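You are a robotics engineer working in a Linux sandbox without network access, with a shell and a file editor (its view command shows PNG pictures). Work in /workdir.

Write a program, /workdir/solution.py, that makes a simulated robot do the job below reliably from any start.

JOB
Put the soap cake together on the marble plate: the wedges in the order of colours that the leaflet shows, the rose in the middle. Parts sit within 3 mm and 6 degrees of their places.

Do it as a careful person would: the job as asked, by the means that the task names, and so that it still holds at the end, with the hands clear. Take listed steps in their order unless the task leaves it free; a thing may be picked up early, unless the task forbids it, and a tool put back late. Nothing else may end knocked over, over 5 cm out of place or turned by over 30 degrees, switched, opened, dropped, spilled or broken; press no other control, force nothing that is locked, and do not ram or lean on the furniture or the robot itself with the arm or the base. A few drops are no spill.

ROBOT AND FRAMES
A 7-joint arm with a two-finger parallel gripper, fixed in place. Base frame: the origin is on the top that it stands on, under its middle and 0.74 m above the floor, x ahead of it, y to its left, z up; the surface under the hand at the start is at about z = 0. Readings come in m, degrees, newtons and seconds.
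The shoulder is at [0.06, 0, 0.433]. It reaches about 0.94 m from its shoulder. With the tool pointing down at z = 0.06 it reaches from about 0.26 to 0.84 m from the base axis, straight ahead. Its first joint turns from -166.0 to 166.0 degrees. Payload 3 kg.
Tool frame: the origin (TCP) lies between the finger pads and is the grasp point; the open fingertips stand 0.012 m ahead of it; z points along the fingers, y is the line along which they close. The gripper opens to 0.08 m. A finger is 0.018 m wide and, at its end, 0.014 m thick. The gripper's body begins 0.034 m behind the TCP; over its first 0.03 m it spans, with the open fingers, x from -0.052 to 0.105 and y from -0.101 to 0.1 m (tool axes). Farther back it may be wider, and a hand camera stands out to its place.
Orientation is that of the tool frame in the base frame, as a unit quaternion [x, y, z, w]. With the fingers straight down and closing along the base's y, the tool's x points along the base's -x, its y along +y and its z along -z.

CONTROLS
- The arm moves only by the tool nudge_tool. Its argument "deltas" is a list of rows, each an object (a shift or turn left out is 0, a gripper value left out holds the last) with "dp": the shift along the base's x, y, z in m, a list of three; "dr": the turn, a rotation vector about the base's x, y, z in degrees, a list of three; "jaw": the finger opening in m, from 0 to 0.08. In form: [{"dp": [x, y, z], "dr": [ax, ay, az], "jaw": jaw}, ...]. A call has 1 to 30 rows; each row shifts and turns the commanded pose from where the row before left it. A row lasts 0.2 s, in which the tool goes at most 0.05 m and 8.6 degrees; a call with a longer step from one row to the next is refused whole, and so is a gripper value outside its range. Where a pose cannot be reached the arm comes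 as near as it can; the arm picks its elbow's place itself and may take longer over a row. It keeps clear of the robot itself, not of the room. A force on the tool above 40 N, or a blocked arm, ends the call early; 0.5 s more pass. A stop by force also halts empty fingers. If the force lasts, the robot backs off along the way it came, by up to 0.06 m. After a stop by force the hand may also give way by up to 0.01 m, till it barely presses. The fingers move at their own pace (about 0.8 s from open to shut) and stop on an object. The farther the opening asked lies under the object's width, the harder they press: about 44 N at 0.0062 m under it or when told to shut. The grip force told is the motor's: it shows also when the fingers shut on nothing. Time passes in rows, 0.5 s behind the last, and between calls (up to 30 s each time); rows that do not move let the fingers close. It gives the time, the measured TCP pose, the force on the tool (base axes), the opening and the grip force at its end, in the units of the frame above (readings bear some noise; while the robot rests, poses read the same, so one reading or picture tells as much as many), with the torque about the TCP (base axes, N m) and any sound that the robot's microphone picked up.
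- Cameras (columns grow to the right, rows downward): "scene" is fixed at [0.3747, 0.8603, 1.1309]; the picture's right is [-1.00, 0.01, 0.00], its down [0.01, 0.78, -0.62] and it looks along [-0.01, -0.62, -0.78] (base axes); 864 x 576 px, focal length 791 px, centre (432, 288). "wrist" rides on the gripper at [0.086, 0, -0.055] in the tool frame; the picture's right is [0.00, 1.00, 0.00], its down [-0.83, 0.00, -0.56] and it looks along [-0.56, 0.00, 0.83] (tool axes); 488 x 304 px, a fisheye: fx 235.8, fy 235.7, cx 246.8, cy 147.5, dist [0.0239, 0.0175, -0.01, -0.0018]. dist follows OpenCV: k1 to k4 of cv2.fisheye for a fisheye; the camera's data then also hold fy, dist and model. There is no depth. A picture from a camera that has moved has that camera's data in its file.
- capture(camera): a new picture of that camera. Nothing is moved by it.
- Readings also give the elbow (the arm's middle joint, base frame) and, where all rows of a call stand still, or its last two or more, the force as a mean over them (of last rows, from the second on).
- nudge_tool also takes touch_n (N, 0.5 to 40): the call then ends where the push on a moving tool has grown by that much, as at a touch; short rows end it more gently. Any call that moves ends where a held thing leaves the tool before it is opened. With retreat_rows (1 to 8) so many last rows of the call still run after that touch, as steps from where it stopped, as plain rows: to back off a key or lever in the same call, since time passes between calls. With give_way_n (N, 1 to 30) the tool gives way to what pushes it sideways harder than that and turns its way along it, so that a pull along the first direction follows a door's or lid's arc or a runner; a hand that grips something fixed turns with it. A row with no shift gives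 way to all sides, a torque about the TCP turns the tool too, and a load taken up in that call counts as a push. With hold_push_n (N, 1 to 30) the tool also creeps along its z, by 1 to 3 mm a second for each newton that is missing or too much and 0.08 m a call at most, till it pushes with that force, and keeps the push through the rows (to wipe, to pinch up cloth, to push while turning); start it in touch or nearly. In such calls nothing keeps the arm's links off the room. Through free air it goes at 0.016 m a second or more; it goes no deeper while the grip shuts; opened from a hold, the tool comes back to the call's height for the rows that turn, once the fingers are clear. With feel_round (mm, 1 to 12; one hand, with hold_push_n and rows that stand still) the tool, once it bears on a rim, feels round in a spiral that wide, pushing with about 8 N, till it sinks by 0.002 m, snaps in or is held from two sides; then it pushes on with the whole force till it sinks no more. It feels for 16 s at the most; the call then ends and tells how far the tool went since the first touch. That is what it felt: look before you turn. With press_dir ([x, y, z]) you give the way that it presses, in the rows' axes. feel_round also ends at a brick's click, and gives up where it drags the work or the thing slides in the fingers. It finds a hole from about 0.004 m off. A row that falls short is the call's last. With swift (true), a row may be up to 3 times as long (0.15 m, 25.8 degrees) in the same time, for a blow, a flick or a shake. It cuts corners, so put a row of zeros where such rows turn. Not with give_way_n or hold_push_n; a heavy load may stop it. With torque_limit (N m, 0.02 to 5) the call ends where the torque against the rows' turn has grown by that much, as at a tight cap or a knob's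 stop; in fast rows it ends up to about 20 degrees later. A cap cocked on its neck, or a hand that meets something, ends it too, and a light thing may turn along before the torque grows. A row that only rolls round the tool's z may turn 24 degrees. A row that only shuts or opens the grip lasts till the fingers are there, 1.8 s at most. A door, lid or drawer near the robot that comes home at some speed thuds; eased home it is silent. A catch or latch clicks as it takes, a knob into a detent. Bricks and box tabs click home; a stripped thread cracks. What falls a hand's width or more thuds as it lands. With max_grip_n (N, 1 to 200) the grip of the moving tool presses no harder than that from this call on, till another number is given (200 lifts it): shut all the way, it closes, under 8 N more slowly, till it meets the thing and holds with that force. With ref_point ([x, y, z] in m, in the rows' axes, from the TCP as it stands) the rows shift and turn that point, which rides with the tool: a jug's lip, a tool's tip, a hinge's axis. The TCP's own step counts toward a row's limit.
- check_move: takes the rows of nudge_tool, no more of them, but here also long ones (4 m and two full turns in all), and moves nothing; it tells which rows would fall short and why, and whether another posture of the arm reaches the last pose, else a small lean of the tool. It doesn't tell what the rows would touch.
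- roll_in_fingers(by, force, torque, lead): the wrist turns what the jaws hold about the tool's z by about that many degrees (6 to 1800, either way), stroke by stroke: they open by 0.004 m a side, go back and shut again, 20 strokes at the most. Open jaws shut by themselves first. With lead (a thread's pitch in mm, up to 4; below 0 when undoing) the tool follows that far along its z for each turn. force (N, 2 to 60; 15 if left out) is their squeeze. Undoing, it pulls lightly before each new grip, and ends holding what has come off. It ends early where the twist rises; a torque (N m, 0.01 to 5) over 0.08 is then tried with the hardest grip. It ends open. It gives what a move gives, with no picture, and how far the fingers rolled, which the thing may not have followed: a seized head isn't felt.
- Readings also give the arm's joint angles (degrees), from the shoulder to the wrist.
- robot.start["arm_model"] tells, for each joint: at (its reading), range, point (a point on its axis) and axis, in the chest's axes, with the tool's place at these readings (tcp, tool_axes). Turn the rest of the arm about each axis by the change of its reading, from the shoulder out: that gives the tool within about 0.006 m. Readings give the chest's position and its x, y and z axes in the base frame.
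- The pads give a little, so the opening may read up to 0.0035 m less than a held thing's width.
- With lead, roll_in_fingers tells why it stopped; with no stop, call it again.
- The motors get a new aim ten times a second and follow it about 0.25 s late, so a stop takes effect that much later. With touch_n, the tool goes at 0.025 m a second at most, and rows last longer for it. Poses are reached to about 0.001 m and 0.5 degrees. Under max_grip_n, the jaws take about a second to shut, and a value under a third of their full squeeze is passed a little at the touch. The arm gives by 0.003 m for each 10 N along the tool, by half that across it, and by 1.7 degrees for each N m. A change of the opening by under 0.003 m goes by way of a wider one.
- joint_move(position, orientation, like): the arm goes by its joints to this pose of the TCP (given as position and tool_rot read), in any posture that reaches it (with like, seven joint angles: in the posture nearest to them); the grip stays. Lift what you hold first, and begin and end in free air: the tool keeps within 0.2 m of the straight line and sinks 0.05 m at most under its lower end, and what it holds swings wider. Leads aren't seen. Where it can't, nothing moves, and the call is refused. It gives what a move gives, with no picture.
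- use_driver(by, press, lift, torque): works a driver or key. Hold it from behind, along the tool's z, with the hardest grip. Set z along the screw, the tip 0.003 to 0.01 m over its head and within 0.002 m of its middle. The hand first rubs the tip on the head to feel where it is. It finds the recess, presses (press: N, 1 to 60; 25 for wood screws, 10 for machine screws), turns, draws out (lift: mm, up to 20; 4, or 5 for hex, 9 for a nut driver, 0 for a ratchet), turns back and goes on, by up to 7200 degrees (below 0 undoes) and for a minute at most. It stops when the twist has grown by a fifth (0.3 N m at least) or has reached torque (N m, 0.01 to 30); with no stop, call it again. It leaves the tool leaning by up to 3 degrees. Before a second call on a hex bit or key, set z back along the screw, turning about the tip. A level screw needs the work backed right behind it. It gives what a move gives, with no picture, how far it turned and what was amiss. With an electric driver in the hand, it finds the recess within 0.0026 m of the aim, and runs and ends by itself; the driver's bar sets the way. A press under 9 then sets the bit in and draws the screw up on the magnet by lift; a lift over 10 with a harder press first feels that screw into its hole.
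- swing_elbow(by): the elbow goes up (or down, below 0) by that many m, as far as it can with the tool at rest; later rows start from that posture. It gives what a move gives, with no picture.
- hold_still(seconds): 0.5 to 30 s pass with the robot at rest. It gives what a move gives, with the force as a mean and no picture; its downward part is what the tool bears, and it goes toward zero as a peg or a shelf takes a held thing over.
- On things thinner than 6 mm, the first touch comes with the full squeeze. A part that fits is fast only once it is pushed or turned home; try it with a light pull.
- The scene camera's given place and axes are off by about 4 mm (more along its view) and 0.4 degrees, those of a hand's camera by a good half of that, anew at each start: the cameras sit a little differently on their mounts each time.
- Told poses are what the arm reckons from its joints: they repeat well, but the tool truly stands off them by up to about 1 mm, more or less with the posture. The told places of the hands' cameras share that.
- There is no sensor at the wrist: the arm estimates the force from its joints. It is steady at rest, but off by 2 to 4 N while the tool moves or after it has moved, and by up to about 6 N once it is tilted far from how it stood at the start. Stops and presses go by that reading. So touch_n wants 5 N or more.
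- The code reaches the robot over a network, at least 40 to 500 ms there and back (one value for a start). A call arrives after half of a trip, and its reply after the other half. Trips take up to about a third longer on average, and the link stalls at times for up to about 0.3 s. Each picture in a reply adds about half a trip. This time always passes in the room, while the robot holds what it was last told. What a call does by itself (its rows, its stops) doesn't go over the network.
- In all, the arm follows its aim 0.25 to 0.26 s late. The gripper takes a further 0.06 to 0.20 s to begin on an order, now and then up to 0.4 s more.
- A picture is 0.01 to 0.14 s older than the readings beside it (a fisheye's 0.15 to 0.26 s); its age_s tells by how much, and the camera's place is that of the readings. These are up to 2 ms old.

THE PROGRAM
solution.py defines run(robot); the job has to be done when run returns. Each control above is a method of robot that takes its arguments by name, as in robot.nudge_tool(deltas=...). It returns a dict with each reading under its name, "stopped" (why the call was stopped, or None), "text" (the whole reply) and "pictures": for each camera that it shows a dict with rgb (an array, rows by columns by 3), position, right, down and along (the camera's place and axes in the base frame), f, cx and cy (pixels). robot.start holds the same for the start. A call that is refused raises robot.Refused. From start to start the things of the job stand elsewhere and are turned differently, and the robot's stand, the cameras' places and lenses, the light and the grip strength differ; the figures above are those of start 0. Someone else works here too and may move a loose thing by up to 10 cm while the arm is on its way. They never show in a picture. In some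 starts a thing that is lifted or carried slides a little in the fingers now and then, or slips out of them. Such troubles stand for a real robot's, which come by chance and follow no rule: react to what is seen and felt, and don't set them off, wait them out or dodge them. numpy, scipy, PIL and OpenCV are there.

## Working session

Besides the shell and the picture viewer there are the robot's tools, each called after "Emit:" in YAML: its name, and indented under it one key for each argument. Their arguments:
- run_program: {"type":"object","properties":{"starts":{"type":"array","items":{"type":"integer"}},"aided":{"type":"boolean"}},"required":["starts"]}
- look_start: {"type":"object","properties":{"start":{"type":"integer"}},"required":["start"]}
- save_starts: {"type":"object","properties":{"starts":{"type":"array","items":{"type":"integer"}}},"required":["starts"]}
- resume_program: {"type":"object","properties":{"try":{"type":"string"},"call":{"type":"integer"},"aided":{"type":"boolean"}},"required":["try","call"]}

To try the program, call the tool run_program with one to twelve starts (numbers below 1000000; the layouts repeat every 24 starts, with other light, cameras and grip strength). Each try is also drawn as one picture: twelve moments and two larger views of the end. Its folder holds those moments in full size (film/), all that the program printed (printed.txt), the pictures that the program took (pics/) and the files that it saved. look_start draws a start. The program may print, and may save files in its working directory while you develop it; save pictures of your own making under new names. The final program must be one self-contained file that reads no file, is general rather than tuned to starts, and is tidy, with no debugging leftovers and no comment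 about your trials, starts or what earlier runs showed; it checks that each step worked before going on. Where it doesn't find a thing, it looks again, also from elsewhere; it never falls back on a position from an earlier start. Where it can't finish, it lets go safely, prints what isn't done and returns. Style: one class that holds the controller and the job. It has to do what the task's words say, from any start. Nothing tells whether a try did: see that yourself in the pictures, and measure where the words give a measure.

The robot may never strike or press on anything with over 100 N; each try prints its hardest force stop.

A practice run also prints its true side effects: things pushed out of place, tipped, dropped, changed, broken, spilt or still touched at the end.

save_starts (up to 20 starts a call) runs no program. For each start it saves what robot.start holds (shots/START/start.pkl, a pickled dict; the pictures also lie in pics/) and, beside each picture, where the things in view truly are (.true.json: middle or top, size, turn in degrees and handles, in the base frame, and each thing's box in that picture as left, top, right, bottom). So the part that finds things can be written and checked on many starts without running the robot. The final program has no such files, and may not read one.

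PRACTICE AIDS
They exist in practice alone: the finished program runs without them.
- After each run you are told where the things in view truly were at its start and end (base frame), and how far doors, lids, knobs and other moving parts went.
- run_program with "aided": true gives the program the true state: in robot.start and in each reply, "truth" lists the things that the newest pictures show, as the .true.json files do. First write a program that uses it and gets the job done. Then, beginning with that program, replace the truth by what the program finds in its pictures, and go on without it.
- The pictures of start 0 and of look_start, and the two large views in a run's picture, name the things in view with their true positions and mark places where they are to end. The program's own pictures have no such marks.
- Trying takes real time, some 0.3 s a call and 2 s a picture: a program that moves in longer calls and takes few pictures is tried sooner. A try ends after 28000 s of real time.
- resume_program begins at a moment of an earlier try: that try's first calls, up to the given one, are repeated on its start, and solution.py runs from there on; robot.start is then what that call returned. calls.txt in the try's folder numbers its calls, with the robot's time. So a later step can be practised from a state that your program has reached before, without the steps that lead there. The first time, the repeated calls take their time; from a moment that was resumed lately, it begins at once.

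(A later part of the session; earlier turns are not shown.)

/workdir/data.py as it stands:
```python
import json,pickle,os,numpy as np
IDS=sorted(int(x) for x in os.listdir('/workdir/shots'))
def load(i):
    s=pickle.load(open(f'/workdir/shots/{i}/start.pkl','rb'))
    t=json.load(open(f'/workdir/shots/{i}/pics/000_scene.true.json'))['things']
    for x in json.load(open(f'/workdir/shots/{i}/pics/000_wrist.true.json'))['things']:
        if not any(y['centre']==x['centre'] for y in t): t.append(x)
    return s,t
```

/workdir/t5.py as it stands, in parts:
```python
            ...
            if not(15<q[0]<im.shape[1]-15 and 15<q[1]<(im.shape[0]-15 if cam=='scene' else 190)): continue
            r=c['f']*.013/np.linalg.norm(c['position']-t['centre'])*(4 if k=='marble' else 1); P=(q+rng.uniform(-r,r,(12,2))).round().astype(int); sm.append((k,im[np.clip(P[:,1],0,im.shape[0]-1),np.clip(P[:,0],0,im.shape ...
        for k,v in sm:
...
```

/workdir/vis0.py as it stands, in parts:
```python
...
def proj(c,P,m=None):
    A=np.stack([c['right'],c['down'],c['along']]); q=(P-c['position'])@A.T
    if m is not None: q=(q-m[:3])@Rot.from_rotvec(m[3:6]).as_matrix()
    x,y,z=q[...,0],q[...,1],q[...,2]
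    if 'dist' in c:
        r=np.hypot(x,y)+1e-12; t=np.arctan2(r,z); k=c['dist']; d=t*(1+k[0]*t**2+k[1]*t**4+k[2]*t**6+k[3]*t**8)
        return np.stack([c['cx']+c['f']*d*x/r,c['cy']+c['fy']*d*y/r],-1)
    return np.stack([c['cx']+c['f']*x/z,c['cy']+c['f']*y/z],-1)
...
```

View /workdir/v/a.png

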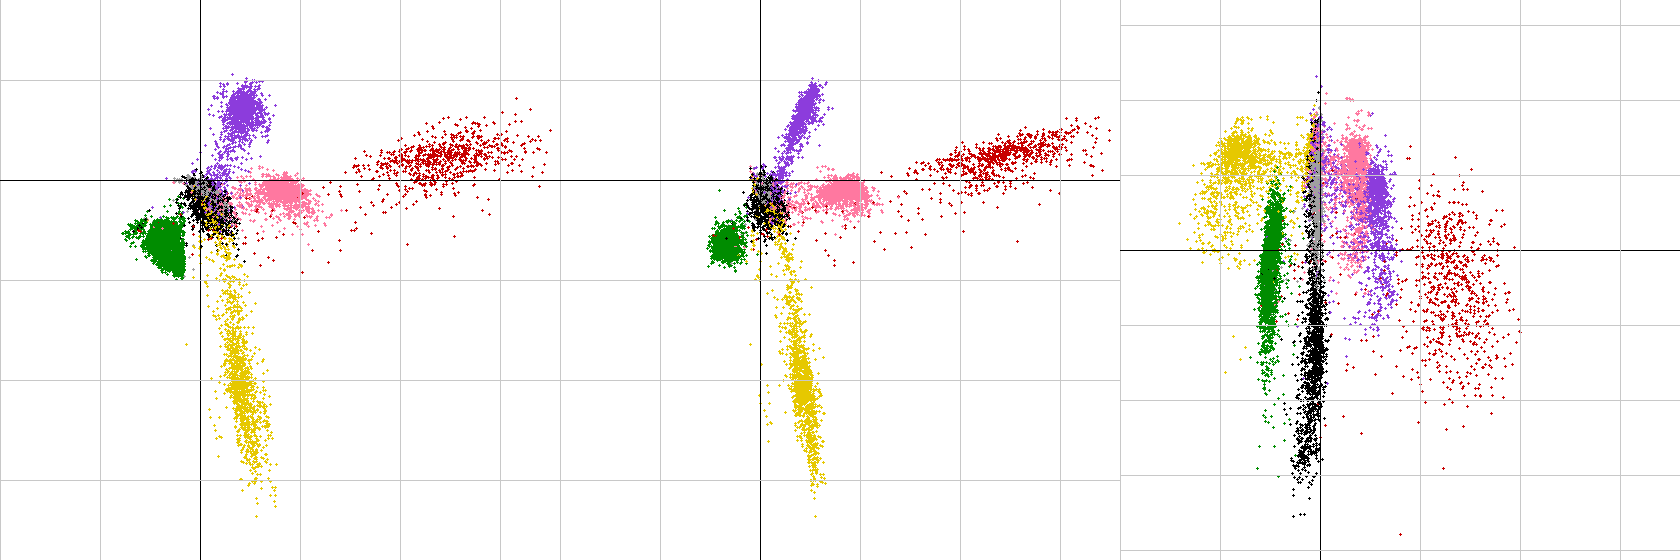

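```bash
cd /workdir; cat > t6.py <<'E'
from data import *; from vis0 import *; from mont import mont
C={2:[(607,81),(763,252),(624,370),(517,204)],3:[(187,168),(378,68),(440,208),(286,330)],5:[(626,80),(851,216),(698,409),(530,240)],8:[(114,169),(294,52),(377,193),(251,342)],9:[(587,110),(787,194),(694,363),(517,250)],10:[(577,104),(771,264),(633,413),(488,242)]}
cams={};p0=[.31,.55,.42];tr={}
for i in C:
    s,T=load(i); cams[i]=s['pictures']['scene']; L=[x for x in T if 'leaf' in x['name']][0]; a=np.radians(L['yaw']); tr[i]=[L['centre'][0]+np.sin(a)*.0965,L['centre'][1]-np.cos(a)*.0965,a]; p0+=tr[i]
def face(p,k,u,v):
    x,y,a=p[3+3*k:6+3*k]; d=v*np.sin(p[1]); return np.stack([x+u*np.cos(a)-d*np.sin(a),y+u*np.sin(a)+d*np.cos(a),v*np.cos(p[1])],-1)
def res(p): return np.concatenate([(proj(cams[i],face(p,k,np.array([-.5,.5,.5,-.5])*p[2],np.array([1,1,0,0])*p[0]))-C[i]).ravel() for k,i in enumerate(C)])
r=least_squares(res,p0); p=r.x; print(p[:3],np.degrees(p[1]),np.abs(r.fun).mean(),np.round(p[3:]-p0[3:],3))
u,v=np.meshgrid(np.arange(-.22,.22,.0005),np.arange(.32,-.01,-.0005)); acc=0
for k,i in enumerate(C):
    q=proj(cams[i],face(p,k,u,v)).astype(np.float32); acc=acc+cv2.remap(cams[i]['rgb'][...,::-1].copy(),q[...,0],q[...,1],cv2.INTER_CUBIC)/len(C)
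cv2.imwrite('v/a.png',acc*1.1)
E
python3 t6.py
```

```text
[0.30106363 0.52601883 0.420131  ] 30.138658732091166 0.9528947429762363 [-0.003  0.011  0.008 -0.01  -0.005 -0.013  0.01  -0.005  0.006 -0.004
 -0.001 -0.015 -0.027  0.006  0.001 -0.004  0.014  0.011][ WARN:0@0.588] global loadsave.cpp:1063 imwrite_ Unsupported depth image for selected encoder is fallbacked to CV_8U.
```

View /workdir/v/a.png

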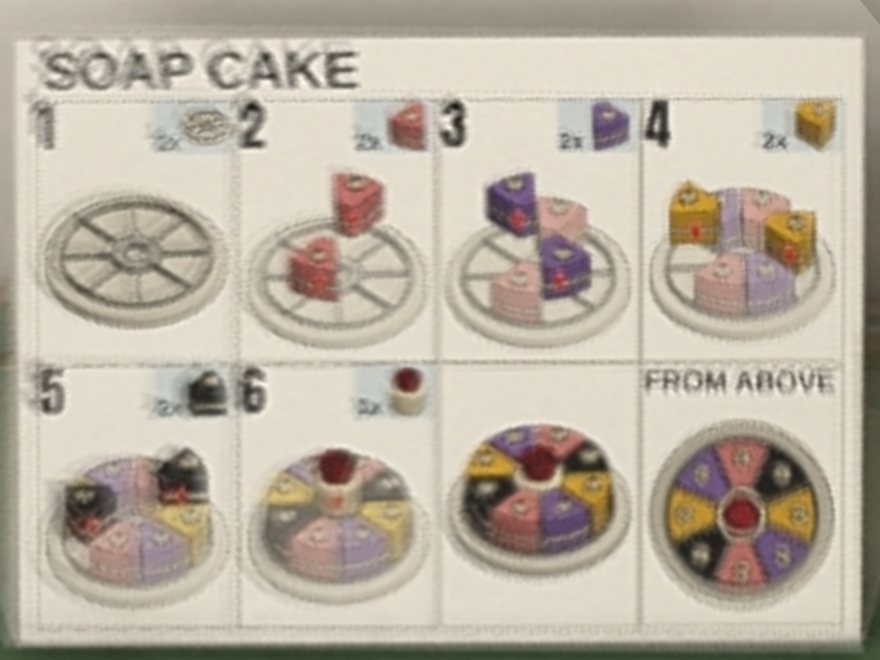

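```bash
mkdir -p /workdir/src; cd /workdir/src; cat > a_head.py <<'E'
"""Puts the soap cake together on the marble plate, as the leaflet shows it.

Things are found by fitting their shapes to the pictures: roughly in the scene camera, finely in
the wrist camera. Poses are 4 x 4 matrices in the base frame; lengths are in m, angles in degrees.
"""
import itertools
from types import SimpleNamespace as Record

import cv2
import numpy as np
from scipy.spatial.transform import Rotation

COLOURS = ("pink", "purple", "yellow", "black")

# Each tint is a stretch in the plane of log(red / green) and log(blue / green), with grey at 0.
TINTS = {
    "table": ((-0.17, -0.17), (-0.32, -0.32)),
    "grey": ((-0.01, 0.03), (0.06, -0.14)),
    "pink": ((0.23, 0.02), (0.58, 0.06)),
    "purple": ((0.09, 0.20), (0.28, 0.62)),
    "yellow": ((0.08, -0.46), (0.30, -1.60)),
    "rose": ((0.85, 0.10), (2.00, 0.40)),
}
TABLE_TINT = -0.21

# The parts. A wedge's x axis points from its narrow face to its round one.
WEDGE_OUTLINE = np.array([(-0.024, 0.009), (-0.024, -0.009)]
                         + [(0.024 - 0.0051 * t * t, 0.027 * t) for t in np.linspace(-1, 1, 10)])
WEDGE_TOP = 0.044
PLATE_FLOOR = 0.016
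RIB_TOP = 0.024
POCKET_RADIUS = 0.052

# The leaflet, and places on it as (right of its middle, up from its lower edge).
LEAFLET_SIZE = (0.42, 0.30)
LEAFLET_LEAN = 30.0
LEAFLET_DEPTH = 0.20
PLAN_VIEW = (0.1505, 0.0625)
FINISHED_VIEW = (0.05, 0.075)
STEP_ICONS = ((-0.016, 0.255), (0.085, 0.255), (0.187, 0.256), (-0.116, 0.124))

# The robot's own body. Boxes are (x, y, z) ranges: the hand's in the tool frame.
HAND_BOXES = (
    ((-0.022, 0.022), (-0.102, 0.102), (-0.060, -0.034)),
    ((-0.032, 0.032), (-0.104, 0.104), (-0.125, -0.060)),
    ((-0.052, -0.020), (-0.020, 0.020), (-0.080, -0.034)),
    ((0.068, 0.105), (-0.018, 0.018), (-0.080, -0.034)),
    ((0.020, 0.070), (-0.008, 0.008), (-0.105, -0.058)),
)
MOUNT_BOX = ((-0.20, 0.15), (-0.135, 0.21), (0.07, 0.10))
COLUMNS = ((0.06, 0.0, 0.075, 0.10, 0.36), (0.0, 0.0, 0.09, 0.0, 0.17), (-0.15, 0.165, 0.04, 0.10, 1.0))

# How far a fit may move a thing: standard deviations of its shift (m) and its turn (rad).
RESTING = (0.02, 0.02, 0.0004, 0.002, 0.002, 0.3)
ROUND = (0.02, 0.02, 0.0006, 0.002, 0.002, 1e-6)
LOOSE = (0.005, 0.005, 0.005, 0.1, 0.1, 0.1)


class Trouble(Exception):
    """A step did not work; the job looks again and goes on from what it then finds."""


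def pose(position=(0, 0, 0), turn=(0, 0, 0)):
    """Poses from positions and rotation vectors."""
    position, turn = np.broadcast_arrays(np.asarray(position, float), np.asarray(turn, float))
    result = np.zeros(position.shape[:-1] + (4, 4))
    matrices = Rotation.from_rotvec(np.radians(turn).reshape(-1, 3)).as_matrix()
    result[..., :3, :3] = matrices.reshape(position.shape + (3,))
    result[..., :3, 3] = position
    result[..., 3, 3] = 1
    return result


def standing(x, y, yaw, z=0.0):
    """Upright poses."""
    x, y, yaw, z = np.broadcast_arrays(x, y, yaw, z)
    return pose(np.stack([x, y, z], -1), np.multiply.outer(yaw, (0, 0, 1)))


def grid(*axes):
    """All combinations of the axes' values, as one flat array for each axis."""
    return [values.ravel() for values in np.meshgrid(*axes, indexing="ij")]


def carried(poses, points):
    """Points given in the frames of the poses, in the base frame."""
    return points @ np.swapaxes(poses[..., :3, :3], -1, -2) + poses[..., None, :3, 3]


def unit(vectors):
    return vectors / (np.linalg.norm(vectors, axis=-1, keepdims=True) + 1e-12)


def turn_between(start, end):
    """The rotation vector, about the base's axes, that takes one pose's axes to another's."""
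    turn = end[..., :3, :3] @ np.swapaxes(start[..., :3, :3], -1, -2)
    return Rotation.from_matrix(turn).as_rotvec(degrees=True)


def distance(first, second):
    return np.linalg.norm(first[..., :3, 3] - second[..., :3, 3], axis=-1)


def tilt(poses):
    return np.degrees(np.arccos(np.clip(poses[..., 2, 2], -1, 1)))


def heading(poses):
    return np.degrees(np.arctan2(poses[..., 1, 0], poses[..., 0, 0]))


def circle(radius, count, centre=(0, 0)):
    angles = np.arange(count) * 2 * np.pi / count
    return radius * np.stack([np.cos(angles), np.sin(angles)], 1) + centre


def at_height(outline, z):
    return np.column_stack([outline, np.full(len(outline), z)])


def spread(length, step):
    """Evenly spread shares of a length, about a step apart."""
    count = max(1, round(length / step))
    return (np.arange(count) + 0.5) / count


def box_points(box, step):
    """Points on the faces of a box."""
    axes = [np.linspace(low, high, int(np.ceil((high - low) / step)) + 1) for low, high in box]
    points = np.stack(grid(*axes), 1)
    return points[np.isclose(points[:, :, None], np.array(box)).any((1, 2))]


def finger_boxes(gap):
    side = gap / 2
    boxes = [((-0.010, 0.010), (side, side + 0.015), (-0.011, 0.012)),
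             ((-0.011, 0.011), (side + 0.002, side + 0.028), (-0.036, -0.011))]
    return boxes + [(x, (-y[1], -y[0]), z) for x, y, z in boxes]


def solid(rings, paints, step, creases=()):
    """Samples of the faces and edges of a convex solid that is stacked from outlines.

    rings are (outline, height) from the bottom up; paints name the bands between them and the top.
    An edge sample has the normals of its two faces; creases lists the rings that show as lines
    even where they are no part of the silhouette.
    """
    rings = [at_height(outline, z) for outline, z in rings]
    ahead = [np.roll(ring, -1, 0) - ring for ring in rings]
    up = np.tile((0.0, 0.0, 1.0), (len(rings[0]), 1))
    normals = [-up] + [unit(np.cross(a + b, high - low))
                       for low, high, a, b in zip(rings, rings[1:], ahead, ahead[1:])] + [up]
    faces, edges = [], []
    for level, ring in enumerate(rings):
        for i, (corner, side) in enumerate(zip(ring, ahead[level])):
            length = np.linalg.norm(side)
            below, above = normals[level][i], normals[level + 1][i]
            edges += [(corner + t * side, unit(side), below, above, level in creases)
                      for t in spread(length, step / 2)]
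            if level + 1 < len(rings):
                rise = rings[level + 1][i] - corner
                height = np.linalg.norm(rise)
                edges += [(corner + t * rise, unit(rise), normals[level + 1][i - 1], above, False)
                          for t in spread(height, step / 2)]
                cells = list(itertools.product(spread(length, step), spread(height, step)))
                faces += [(corner + s * side + t * rise, above * length * height / len(cells), paints[level])
                          for s, t in cells]
    for ring, normal in ((rings[0], -up[0]), (rings[-1], up[0])):
        outline = ring[:, :2].astype(np.float32)
        axes = [low + spread(high - low, step) * (high - low) for low, high in zip(outline.min(0), outline.max(0))]
        inside = [p for p in zip(*grid(*axes)) if cv2.pointPolygonTest(outline, p, False) > 0]
        faces += [((*p, ring[0, 2]), normal * cv2.contourArea(outline) / len(inside), paints[-1]) for p in inside]
    return Record(corners=np.vstack(rings), faces=faces, edges=edges)


def shape(body, crown, radius, rests=((0, 0, -1),)):
    """A thing's shape: the body gives the edges to fit; rests are the ways down when it lies still."""
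    solids = [body] + crown
    corners = np.vstack([s.corners for s in solids])
    points, areas, paints = (np.array(column) for column in zip(*sum((s.faces for s in solids), [])))
    edges = [np.array(column) for column in zip(*body.edges)]
    middle = np.array([0, 0, corners[:, 2].max() * 0.4])
    lying = []
    for down in unit(np.array(rests, float)):
        turn = Rotation.align_vectors([(0, 0, -1)], [down])[0]
        x, y, _ = turn.apply(middle)
        lying.append(pose((-x, -y, (corners @ down).max()), turn.as_rotvec(degrees=True)))
    cloud = np.vstack([corners, edges[0], points])
    cloud = cloud[np.unique(np.round(cloud / 0.006), axis=0, return_index=True)[1]]
    return Record(solids=solids, corners=corners, points=points, areas=areas, paints=paints, edges=edges,
                  middle=middle, radius=radius, rests=np.array(lying), cloud=cloud)


def wedge_shape():
    body = solid([(WEDGE_OUTLINE, z) for z in (0, 0.015, 0.0217, WEDGE_TOP)],
                 ("body", "cream", "body", "body"), 0.005, creases=(1, 2, 3))
    dollop = solid([(circle(r, 8, (0.0078, 0)), z) for r, z in ((0.0105, WEDGE_TOP), (0.009, 0.049), (0.002, 0.058))],
                   ("cream",) * 3, 0.005)
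    return shape(body, [dollop], 0.027, rests=((0, 0, -1), (-0.387, 0.922, 0), (-0.387, -0.922, 0), (1, 0, 0),
                                               (-1, 0, 0), (-0.45, 0, 0.9)))


def rose_shape():
    body = solid([(circle(r, 36), z) for r, z in ((0.025, 0.008), (0.026, 0.010), (0.026, 0.044), (0.0245, 0.0465))],
                 ("cream",) * 4, 0.006)
    bloom = solid([(circle(r, 12), z) for r, z in ((0.017, 0.0465), (0.0205, 0.058), (0.0205, 0.069))],
                  ("body",) * 3, 0.005)
    peg = solid([(circle(0.013, 8), z) for z in (0, 0.008)], ("cream",) * 2, 0.02)
    peg.faces = []
    return shape(body, [bloom, peg], 0.026, rests=((0, 0, -1), (1, 0, 0), (0, 0, 1)))


def plate_shape():
    body = solid([(circle(0.0957, 96), z) for z in (0, 0.0154)], ("marble",) * 2, 0.012)
    ribs = solid([(circle(0.083, 48), z) for z in (PLATE_FLOOR, RIB_TOP)], ("marble",) * 2, 0.02)
    ribs.faces = []
    return shape(body, [ribs], 0.096)


def on_leaflet(spots):
    """Places on the leaflet's face in its frame, whose origin is the middle of its lower edge."""
    across, up = np.moveaxis(np.asarray(spots, float), -1, 0)
    lean = np.radians(LEAFLET_LEAN)
    return np.stack([across, up * np.sin(lean), up * np.cos(lean)], -1)


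def leaflet_shape():
    width, height = LEAFLET_SIZE
    corners = on_leaflet([(-width / 2, 0), (width / 2, 0), (width / 2, height), (-width / 2, height)])
    normal = unit(np.cross(corners[1] - corners[0], corners[2] - corners[1]))
    edges = [(a + t * (b - a), unit(b - a), normal, -normal, False)
             for a, b in zip(corners, np.roll(corners, -1, 0)) for t in spread(np.linalg.norm(b - a), 0.01)]
    face = on_leaflet(np.stack(grid(np.linspace(-width / 2, width / 2, 29), np.linspace(0, height, 21)), 1))
    rim = face[np.abs(face[:, 0]) > width / 2 - 0.001]
    stand = [rim + t * (rim * (1, 0, 0) + (0, LEAFLET_DEPTH, 0) - rim) for t in (0.25, 0.5, 0.75, 1)]
    tiles = [Record(corners=on_leaflet(np.stack(grid((u, u + width / 6), (v, v + height / 3)), 1)))
             for u, v in zip(*grid(np.arange(-3, 3) * width / 6, np.arange(3) * height / 3))]
    return Record(solids=tiles, edges=[np.array(column) for column in zip(*edges)], cloud=np.vstack([face] + stand))


def tint_maps(rgb, balance):
    """For each tint, how likely each pixel is to have it; balance is the table's colour."""
    image = np.log(cv2.GaussianBlur(rgb, (0, 0), 0.7) + 6) - np.log(balance + 6)
    u, v = (image[..., channel] - image[..., 1] + TABLE_TINT for channel in (0, 2))
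    misses = []
    for (u0, v0), (u1, v1) in TINTS.values():
        du, dv = u1 - u0, v1 - v0
        share = np.clip(((u - u0) * du + (v - v0) * dv) / (du * du + dv * dv), 0, 1)
        misses.append(np.hypot(u - u0 - share * du, v - v0 - share * dv))
    odds = np.exp((np.min(misses, 0) - misses) / 0.025)
    maps = dict(zip(TINTS, (odds / odds.sum(0)).astype(np.float32)))
    small = cv2.resize(np.dstack([maps["table"] * image[..., 1], maps["table"]]).astype(np.float32), None,
                       fx=0.125, fy=0.125, interpolation=cv2.INTER_AREA)
    light = cv2.resize(cv2.GaussianBlur(small, (0, 0), 4), u.shape[::-1])
    bright = np.clip((image[..., 1] - light[..., 0] / (light[..., 1] + 0.02) + 0.25) / 0.4, 0, 1).astype(np.float32)
    maps.update(black=maps["grey"] * (1 - bright), white=maps["grey"] * bright, plate=1 - maps["table"])
    return maps


def camera_pose(view):
    return view.told @ view.mount.pose


def project(view, points):
    """Pixels of points."""
    camera = camera_pose(view)
    x, y, z = np.moveaxis((points - camera[:3, 3]) @ camera[:3, :3], -1, 0)
    if view.distortion is None:
        scale = 1 / np.maximum(z, 0.02)
    else:
        off_axis = np.hypot(x, y) + 1e-9
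        angle = np.minimum(np.arctan2(off_axis, z), 1.5)
        scale = angle * np.polyval([*view.distortion[::-1], 1], angle * angle) / off_axis
    return np.stack([x * scale, y * scale], -1) * view.focal + view.centre


def look_up(image, pixels):
    """An image's values at the nearest pixels; 0 outside it."""
    column, row = np.moveaxis(np.rint(pixels).astype(int), -1, 0)
    height, width = image.shape
    inside = (column >= 0) & (column < width) & (row >= 0) & (row < height)
    return image[np.clip(row, 0, height - 1), np.clip(column, 0, width - 1)] * inside


def blend(image, pixels):
    """An image's values between its pixels, for a two-dimensional array of them."""
    return cv2.remap(image, pixels.astype(np.float32), None, cv2.INTER_LINEAR, borderMode=cv2.BORDER_REPLICATE)


def in_sight(view, depths, points):
    """Which points lie in the picture and in front of what the depth map holds."""
    away = np.linalg.norm(points - camera_pose(view)[:3, 3], axis=-1)
    return look_up(depths, project(view, points)) > away


def cover(view, depths, pieces):
    """Draws convex pieces, each given by its corners, into a depth map at their nearest depth."""
    eye = camera_pose(view)[:3, 3]
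    layer = np.full_like(depths, 9.0)
    ranked = [(np.linalg.norm(corners - eye, axis=1).min(), corners) for corners in pieces]
    for depth, corners in sorted(ranked, key=lambda entry: -entry[0]):
        pixels = project(view, corners)
        if (np.abs(pixels - view.centre) < view.centre + 30).all(1).any():
            hull = cv2.convexHull(np.rint(pixels).astype(np.int32))
            cv2.fillConvexPoly(layer, hull, float(depth))
            cv2.polylines(layer, [hull], True, float(depth), 3)
    return np.minimum(depths, layer)


def edge_offsets(image, pixels, normals, reach):
    """How far along each normal the nearest strong edge lies, in pixels, and how strong it is."""
    steps = np.arange(-reach - 1.5, reach + 1.6, 0.5)
    lines = pixels[:, None] + steps[:, None] * normals[:, None]
    profiles = sum(blend(image, lines + side * normals[:, None, ::-1] * (1, -1)) for side in (-1, 0, 1)) / 3
    slopes = np.linalg.norm(profiles[:, 2:] - profiles[:, :-2], axis=-1)
    steps = steps[1:-1]
    peaks = np.zeros_like(slopes)
    peaks[:, 1:-1] = slopes[:, 1:-1] * (slopes[:, 1:-1] >= np.maximum(slopes[:, 2:], slopes[:, :-2]))
    best = np.argmax(peaks * np.exp(-(steps / reach) ** 2), 1)
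    strength = peaks[np.arange(len(best)), best]
    weights = np.maximum(slopes - 0.6 * strength[:, None], 0) * (np.abs(steps - steps[best, None]) < 1.6)
    return (weights * steps).sum(1) / (weights.sum(1) + 1e-9), strength
E
cat > b_class.py <<'E'


class SoapCake:
    """The controller and the job."""

    def __init__(self, robot):
        self.robot = robot
        self.model = robot.start["arm_model"]
        self.chest = np.array(robot.start["chest position"])
        self.shoulder = self.chest + self.model["point"][0]
        self.limits = np.array(self.model["range"])
        self.mounts = {"scene": Record(pose=np.eye(4)), "wrist": Record(pose=np.eye(4))}
        wedge = wedge_shape()
        self.shapes = dict({colour: wedge for colour in COLOURS},
                           rose=rose_shape(), plate=plate_shape(), leaflet=leaflet_shape())
        self.table_colour = {}
        self.table = None
        self.leaflet = None
        self.plate = None
        self.parts = []
        self.held = None
        self.ring = None
        self.steps = None
        self.note(robot.start)

    def note(self, reply):
        """Keeps the readings of a reply."""
        self.tool = pose(reply["position"], Rotation.from_quat(reply["tool_rot"]).as_rotvec(degrees=True))
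        self.joints = np.array(reply["joint angles"])
        self.gap = reply["finger_gap"]
        return reply
E
cat > c_kin.py <<'E'

    # ------------------------------------------------------------------ the arm's geometry

    def forward(self, joints):
        """For rows of joint angles: the tool's poses, and a point on each joint's axis with its direction."""
        frames = np.tile(np.eye(4), (len(joints), 1, 1))
        points, axes = [], []
        for angles, at, point, axis in zip(joints.T, self.model["at"], self.chest + self.model["point"],
                                           unit(np.array(self.model["axis"]))):
            points.append(frames[:, :3, :3] @ point + frames[:, :3, 3])
            axes.append(frames[:, :3, :3] @ axis)
            frames = frames @ pose(point, np.outer(angles - at, axis)) @ pose(-point)
        turn = Rotation.from_matrix(np.transpose(self.model["tool_axes"])).as_rotvec(degrees=True)
        return frames @ pose(self.chest + self.model["tcp"], turn), np.stack(points, 1), np.stack(axes, 1)

    def arm_balls(self, joints):
        """Centres and radii of balls that enclose the arm, from the wrist to the upper arm."""
        tools, points, axes = self.forward(joints)
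        tip, along, wrist, elbow = tools[:, :3, 3], tools[:, :3, 2], points[:, 4], points[:, 3]
        balls = [(tip - back * along, 0.052) for back in (0.15, 0.20, 0.25)]
        balls += [(carried(tools, np.array([[0.02, -0.055, -0.135]]))[:, 0], 0.04), (wrist, 0.062)]
        balls += [(wrist - back * axes[:, 4] + side * axes[:, 5], 0.055)
                  for back in (0.0, 0.08, 0.16) for side in (-0.065, 0.065)]
        balls += [(wrist - back * axes[:, 4], 0.07) for back in (0.24, 0.32)]
        balls += [(elbow, 0.11)] + [(self.shoulder + up * axes[:, 2], 0.09) for up in (0.22, 0.12, 0.0)]
        return np.stack([centre for centre, _ in balls], 1), np.array([radius for _, radius in balls])
E
cat > d_see.py <<'E'

    # ------------------------------------------------------------------ seeing

    def look(self, camera):
        """Takes a picture and prepares it: tints, and a depth map of the robot's own parts in it."""
        picture = self.robot.capture(camera=camera)["pictures"][camera]
        rgb = picture["rgb"].astype(np.float32)
        axes = Rotation.from_matrix(np.column_stack([picture["right"], picture["down"], picture["along"]]))
        green = (rgb[..., 1] > 1.08 * rgb[..., 0] + 2) & (rgb[..., 1] > 1.08 * rgb[..., 2] + 2)
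        if green.mean() > 0.05 or camera not in self.table_colour:
            self.table_colour[camera] = np.median(rgb[green] if green.any() else rgb.reshape(-1, 3), 0)
        view = Record(rgb=rgb, maps=tint_maps(rgb, self.table_colour[camera]), mount=self.mounts[camera],
                      told=pose(picture["position"], axes.as_rotvec(degrees=True)), distortion=picture.get("dist"),
                      focal=np.array([picture["f"], picture.get("fy", picture["f"])]),
                      centre=np.array([picture["cx"], picture["cy"]]))
        depths = np.zeros(rgb.shape[:2], np.float32)
        depths[3:-3, 3:-3] = 9.0
        if view.distortion is not None:
            rows, columns = np.indices(depths.shape)
            depths[np.hypot(columns - view.centre[0], rows - view.centre[1]) > 1.07 * picture["f"]] = 0
        view.depths = cover(view, depths, self.robot_pieces(self.joints, self.tool, camera))
        return view

    def robot_pieces(self, joints, tool, camera):
        """The robot as convex pieces that may hide something from a camera."""
        boxes = finger_boxes(self.gap) + list(HAND_BOXES if camera == "scene" else HAND_BOXES[:1])
        pieces = [carried(tool, box_points(box, 0.03)) for box in boxes]
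        (x0, x1), (y0, y1), heights = MOUNT_BOX
        xs, ys = np.linspace(x0, x1, 7), np.linspace(y0, y1, 7)
        pieces += [np.stack(grid(xs[i:i + 2], ys[j:j + 2], heights), 1) for i in range(6) for j in range(6)]
        pieces += [np.vstack([at_height(circle(radius, 12, (x, y)), z) for z in (low, high)])
                   for x, y, radius, low, high in COLUMNS]
        if camera == "scene":
            centres, radii = self.arm_balls(joints[None])
            ball = unit(box_points(((-1, 1),) * 3, 1))
            pieces += [centre + 1.1 * radius * ball for centre, radius in zip(centres[0], radii)]
        return pieces

    def things(self):
        return [thing for thing in [self.leaflet, self.plate] + self.parts if thing is not None]

    def depths_without(self, view, *unwanted):
        """The depth map of the robot and of the known things that stand up, but for some of them."""
        others = [t for t in self.things() if t is not self.plate and all(t is not u for u in unwanted)]
        return cover(view, view.depths, [carried(t.pose, s.corners) for t in others for s in self.shapes[t.kind].solids])

    def likeness(self, view, depths, kind, poses):
        """How well the picture's colours bear out a thing at each pose (-1 to 1), and its share in sight."""
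        form = self.shapes[kind]
        points = carried(poses, form.points)
        rays = camera_pose(view)[:3, 3] - points
        away = np.linalg.norm(rays, axis=-1)
        weights = np.maximum((rays * (form.areas @ np.swapaxes(poses[:, :3, :3], 1, 2))).sum(-1), 0) / away ** 3
        pixels = project(view, points)
        own, white = look_up(view.maps[kind], pixels), look_up(view.maps["white"], pixels)
        if kind == "rose":
            white = look_up(view.maps["grey"], pixels)
        fits = np.where(form.paints == "cream", white + 0.5 * own, np.minimum(own + 0.5 * white, 1))
        seen = weights * (look_up(depths, pixels) > away)
        return (seen * (2 * fits - 1)).sum(1) / weights.sum(1).mean(), seen.sum(1) / weights.sum(1)

    def edges_seen(self, view, depths, thing, reach):
        """A thing's visible edges: points, how their pixels move with them, and the picture's offsets."""
        points, tangents, first, second, crease = self.shapes[thing.kind].edges
        turn = thing.pose[:3, :3]
        points = carried(thing.pose, points)
        rays = unit(camera_pose(view)[:3, 3] - points) @ turn
        facing = (rays * first).sum(1), (rays * second).sum(1)
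        shown = (facing[0] * facing[1] < 0) | (crease & (np.minimum(*facing) > 0.25))
        shown &= in_sight(view, depths, points) & (np.abs((rays * tangents).sum(1)) < 0.97)
        points, tangents = points[shown], tangents[shown] @ turn.T
        if not len(points):
            return points, points, np.zeros(0), np.zeros(0)
        pixels = project(view, points)
        moves = (project(view, points[:, None] + 1e-5 * np.eye(3)) - pixels[:, None]) / 1e-5
        normals = unit(np.einsum("nij,ni->nj", moves, tangents))[:, ::-1] * (1, -1)
        offsets, strength = edge_offsets(view.rgb, pixels, normals, reach)
        return points, np.einsum("nij,nj->ni", moves, normals), offsets, np.clip((strength - 3) / 6, 0, 1)

    def adjust(self, views, thing, leeway, mount_leeway=None, reaches=(4, 3, 2, 1.5, 1.5)):
        """Fits a thing's pose, and with mount_leeway the camera's too, to the edges in the views.

        Returns the share of the edges in sight that the pictures bear out.
        """
        depths = [self.depths_without(view, thing) for view in views]
        if thing.kind not in ("plate", "leaflet"):
            crown = [carried(thing.pose, self.shapes[thing.kind].solids[1].corners)]
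            depths = [cover(view, depth, crown) for view, depth in zip(views, depths)]
        stiffness = np.concatenate([leeway, mount_leeway or (1e-7,) * 6]) ** -2.0
        total, support = np.zeros(12), 0.0
        for reach in reaches:
            rows = []
            for view, depth in zip(views, depths):
                points, slopes, offsets, trust = self.edges_seen(view, depth, thing, reach)
                camera = camera_pose(view)
                rows.append(np.column_stack([slopes, np.cross(points - thing.pose[:3, 3], slopes),
                                             -slopes @ camera[:3, :3],
                                             -np.cross(points - camera[:3, 3], slopes) @ camera[:3, :3], offsets, trust]))
            rows = np.vstack(rows)
            if len(rows) < 15:
                return 0.0
            slopes, offsets, trust = rows[:, :12], rows[:, 12], rows[:, 13]
            step, misses = np.zeros(12), offsets
            for scale in (reach, reach / 2, reach / 3, reach / 4):
                weighted = slopes.T * trust / (1 + (misses / scale) ** 2) ** 2 / 0.25
                step = np.linalg.solve(weighted @ slopes + np.diag(stiffness), weighted @ offsets - stiffness * total)
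                misses = offsets - slopes @ step
            total += step
            moved = pose(turn=np.degrees(step[3:6])) @ thing.pose
            moved[:3, 3] = thing.pose[:3, 3] + step[:3]
            thing.pose = moved
            if mount_leeway:
                views[0].mount.pose = views[0].mount.pose @ pose(step[6:9], np.degrees(step[9:]))
            support = float(np.mean(trust * (np.abs(misses) < 0.8)))
        return support

    def best_fit(self, view, depths, thing, poses, leeway, tries=1):
        """Gives the thing the best of the poses, fitted finely, and returns how good that is (1 at best)."""
        scores, _ = self.likeness(view, depths, thing.kind, poses)
        found = []
        for _ in range(tries):
            best = np.argmax(scores)
            thing.pose = poses[best]
            support = self.adjust([view], thing, leeway)
            (colours,), (share,) = self.likeness(view, depths, thing.kind, thing.pose[None])
            found.append(((colours / max(share, 0.45) + support) / 2, thing.pose))
            scores = np.where(np.linalg.norm(turn_between(poses[best], poses), axis=1) < 40, -9, scores)
        quality, thing.pose = max(found, key=lambda entry: entry[0])
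        return quality

    def fit_at(self, view, thing, spot, toppled=False):
        """Fits a thing that rests near a spot on the table, however it is turned."""
        form = self.shapes[thing.kind]
        depths = self.depths_without(view, thing)
        is_wedge = thing.kind in COLOURS
        shifts = np.arange(-3, 4) * 0.004
        yaws = np.arange(0, 360, 15) if is_wedge or toppled else [heading(thing.pose)]
        poses = standing(*grid(spot[0] + shifts, spot[1] + shifts, yaws))
        if not toppled:
            return self.best_fit(view, depths, thing, poses, RESTING if is_wedge else ROUND, 3 if is_wedge else 1)
        found = [(self.best_fit(view, depths, thing, poses @ rest, LOOSE, 2), thing.pose) for rest in form.rests[1:]]
        quality, thing.pose = max(found, key=lambda entry: entry[0])
        return quality

    def likely_spots(self, view, kind, count, near=None, within=0.15):
        """Spots on the table where the picture has a patch of a thing's colour and size, best first."""
        centre, span = (self.shoulder[:2], 1.0) if near is None else (near[:2], within + 0.15)
        cell = 0.004
        axis = np.arange(-span, span, cell)
        spots = np.stack(np.meshgrid(centre[0] + axis, centre[1] + axis, indexing="ij"), -1)
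        height = {"plate": 0.01, "rose": 0.06}.get(kind, 0.028)
        points = np.dstack([spots, np.full(spots.shape[:2], height)])
        others = [t for t in self.parts if t.kind != kind] if kind != "plate" else self.parts
        seen = in_sight(view, self.depths_without(view, *others), points)
        patch = (look_up(view.maps[kind], project(view, points)) * seen).astype(np.float32)
        radius = self.shapes[kind].radius / cell
        score = cv2.GaussianBlur(patch, (0, 0), 0.55 * radius) - 0.7 * cv2.GaussianBlur(patch, (0, 0), 1.1 * radius)
        score[np.linalg.norm(spots - centre, axis=-1) > (0.95 if near is None else within)] = 0
        score[self.on_table(spots) < (0.08 if kind == "plate" else 0.01)] = 0
        found = []
        while len(found) < count and score.max() > 0.1:
            found.append(spots[np.unravel_index(np.argmax(score), score.shape)])
            score[np.linalg.norm(spots - found[-1], axis=-1) < 1.3 * radius * cell] = 0
        return found

    def find_table(self, view):
        """Finds the table top as the convex hull of its green."""
        axis = np.arange(-1.2, 1.2, 0.01)
        spots = np.stack(np.meshgrid(axis, axis), -1)
        green = look_up(view.maps["table"], project(view, np.dstack([spots, 0 * spots[..., 0]]))) > 0.7
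        green = cv2.morphologyEx(green.astype(np.uint8), cv2.MORPH_OPEN, np.ones((5, 5), np.uint8))
        count, labels, stats, _ = cv2.connectedComponentsWithStats(green)
        if count < 2:
            raise Trouble("the table is not in view")
        seen = spots[labels == 1 + np.argmax(stats[1:, cv2.CC_STAT_AREA])]
        seen = seen if self.table is None else np.vstack([seen, self.table])
        self.table = cv2.convexHull(seen.astype(np.float32))[:, 0].astype(float)

    def on_table(self, spots):
        """How far inside the table top the spots lie."""
        inward = unit(np.roll(self.table, -1, 0) - self.table)[:, ::-1] * (-1, 1)
        return (spots @ inward.T - (self.table * inward).sum(1)).min(-1)

    def leaflet_likeness(self, view, poses):
        """How well the picture bears out the leaflet at each pose: its paper, its print, the table before it."""
        paper = [(u, v) for u in (-0.2, -0.1, 0.0, 0.1, 0.2) for v in (0.012, 0.145)]
        paper += [(u, 0.284) for u in (0.0, 0.1, 0.19)] + [(u, 0.013) for u in (-0.15, -0.05, 0.05)]
        printed = np.vstack([circle(0.024, 8, PLAN_VIEW), circle(0.018, 5, FINISHED_VIEW)])
        before = [(u, -0.018, 0) for u in np.linspace(-0.2, 0.2, 9)]
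        ink = sum(view.maps[tint] for tint in COLOURS + ("rose",))
        score = 1.0
        for points, image in ((on_leaflet(paper), view.maps["grey"]), (on_leaflet(printed), ink - view.maps["black"]),
                              (np.array(before), view.maps["table"])):
            points = carried(poses, points)
            seen = in_sight(view, view.depths, points)
            values = look_up(cv2.GaussianBlur(image, (0, 0), 2), project(view, points))
            score = score * (values * seen).sum(1) / np.maximum(seen.sum(1), 0.7 * seen.shape[1])
        return score

    def find_leaflet(self, view):
        """Finds the leaflet, or checks that it still stands where it stood."""
        if self.leaflet is not None and self.adjust([view], Record(**vars(self.leaflet)), (1e-4,) * 6, reaches=(2,)) > 0.4:
            return
        axis = np.arange(-1.1, 1.1, 0.02)
        spots = np.stack(grid(axis, axis), 1)
        spots = spots[self.on_table(spots) > 0]
        index, yaws = grid(np.arange(len(spots)), np.arange(0, 360, 7.5))
        poses = standing(*spots[index].T, yaws)
        poses = poses[((camera_pose(view)[:3, 3] - poses[:, :3, 3]) * poses[:, :3, 1]).sum(1) < 0.3]
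        scores = self.leaflet_likeness(view, poses)
        nudges = standing(*grid(np.arange(-4, 5) * 0.005, np.arange(-3, 4) * 0.004, np.arange(-3, 4) * 1.5))
        found = []
        for _ in range(5):
            rough = poses[np.argmax(scores)]
            scores[distance(poses, rough) < 0.04] = 0
            leaflet = Record(kind="leaflet", pose=(rough @ nudges)[np.argmax(self.leaflet_likeness(view, rough @ nudges))])
            known, self.leaflet = self.leaflet, leaflet
            support = self.adjust([view], leaflet, (0.02, 0.02, 0.003, 0.01, 0.01, 0.1), reaches=(10, 8, 6, 4, 2, 2))
            self.leaflet = known
            found.append((support * self.leaflet_likeness(view, leaflet.pose[None])[0], leaflet))
        quality, leaflet = max(found, key=lambda entry: entry[0])
        if quality > 0.08:
            self.leaflet = leaflet
        return quality

    def read_leaflet(self, view):
        """Reads the ring of colours (anticlockwise from above) and the order of the steps, if they are clear."""
        def shares(spots, tints):
            points = carried(self.leaflet.pose, on_leaflet(spots))
            seen = in_sight(view, self.depths_without(view, self.leaflet), points)
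            return np.stack([(look_up(view.maps[t], project(view, points)) * seen).mean(-1) for t in tints], -1)

        shifts = np.stack(grid(np.arange(-8, 9) * 0.001, np.arange(-8, 9) * 0.001), 1)
        patch = np.vstack([circle(0.003, 6), circle(0.006, 10)])
        red = shares(PLAN_VIEW + shifts[:, None] + patch, ("rose",))[:, 0] ** 4
        centre = PLAN_VIEW + red @ shifts / (red.sum() + 1e-9)
        radii, angles = grid((0.017, 0.02, 0.023, 0.034), (-10, -4, 4, 10))
        angles = np.radians(angles + np.arange(0, 360, 45)[:, None])
        sectors = shares(centre + radii[:, None] * np.stack([np.cos(angles), np.sin(angles)], -1), COLOURS)
        icons = shares(np.array(STEP_ICONS)[:, None] + np.vstack([patch, circle(0.008, 10)]), COLOURS)
        ring, steps = ([COLOURS[i] for i in found.argmax(1)] for found in (sectors, icons))
        if self.ring is None and sorted(ring) == sorted(2 * COLOURS) and sectors.max(1).min() > 0.25:
            self.ring = ring
        if self.steps is None and sorted(steps) == sorted(COLOURS) and icons.max(1).min() > 0.15:
            self.steps = steps
        return sectors.max(1).min(), icons.max(1).min()
E
cd ..; cat > off1.py <<'E'
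import time,sys
from data import *
src=''.join(open(f'src/{f}.py').read() for f in ['a_head','b_class','c_kin','d_see']); exec(src)
class Fake:
    def __init__(s,st): s.start=st
    def capture(s,camera): return {'pictures':s.start['pictures']}
def wrap(a): return (a+180)%360-180
TL={}
for i in IDS:
    for x in load(i)[1]:
        if 'leaf' in x['name']: TL[i%24]=x
if __name__=='__main__':
  for i in ([int(a) for a in sys.argv[1:]] or IDS):
    s,T=load(i); t0=time.time(); j=SoapCake(Fake(s)); v=j.look('scene'); j.find_table(v); q=j.find_leaflet(v); t1=time.time()
    L=TL[i%24]; a=np.radians(L['yaw']); o=np.array([L['centre'][0]+np.sin(a)*.0965,L['centre'][1]-np.cos(a)*.0965])
    if j.leaflet is None: print(i,'no leaflet',q); continue
    r=j.read_leaflet(v); back=((j.table-j.leaflet.pose[:2,3])@j.leaflet.pose[:2,1]).max(); ends=(j.table-.0)@j.leaflet.pose[:2,0]
    msg=f"{i} leaf q{q:.2f} {np.round((j.leaflet.pose[:2,3]-o)*1e3)} {wrap(heading(j.leaflet.pose)-L['yaw']):.0f} back {back:.2f} end {min(-ends.min(),ends.max()):.2f} {j.ring and ''.join(c[1] for c in j.ring)} {j.steps and ''.join(c[1] for c in j.steps)} {r[0]:.2f} {r[1]:.2f} |"
    for kind in ('plate','rose')+COLOURS:
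        tt=[x for x in T if (kind+' soap' if kind in COLOURS else kind) in x['name']]; hit=0
        for sp in j.likely_spots(v,kind,4 if kind in COLOURS else 2):
            th=Record(kind=kind,pose=np.eye(4)); q=j.fit_at(v,th,sp); x=min(tt,key=lambda x:np.hypot(*(th.pose[:2,3]-x['centre'][:2]))); d=np.hypot(*(th.pose[:2,3]-x['centre'][:2]))
            dy=wrap(heading(th.pose)-x['yaw']) if kind in COLOURS else 0
            if d<.03: hit+=1; msg+=f" {q*100:.0f}"+(f"({kind} {dy:.0f}deg)" if abs(dy)>8 else '')
            elif q>.35: msg+=f" [F {kind} {q:.2f}]"
        if hit<len(tt): msg+=f" MISS-{kind}"
    print(msg,f"{t1-t0:.1f} {time.time()-t1:.1f}",flush=True)
E
python3 off1.py
```

```text
0 leaf q0.58 [  3. -14.] 1 back 0.27 end 0.47 eliueliu None 0.89 0.00 | 92 73 93 91 91 93 93 94 94 78(purple -121deg) 94 91 92 72(yellow -109deg) 74 72 41 34(black 153deg) 0.5 1.7
1 leaf q0.72 [  2. -10.] -0 back 0.21 end 0.18 eliueliu iuel 0.68 0.31 | 98 78 77 88 90 36 56(pink -154deg) 91 89 58(purple -74deg) 41(purple 18deg) 88 92 52(yellow -19deg) 59 [F black 0.45] 70 70 0.5 1.6
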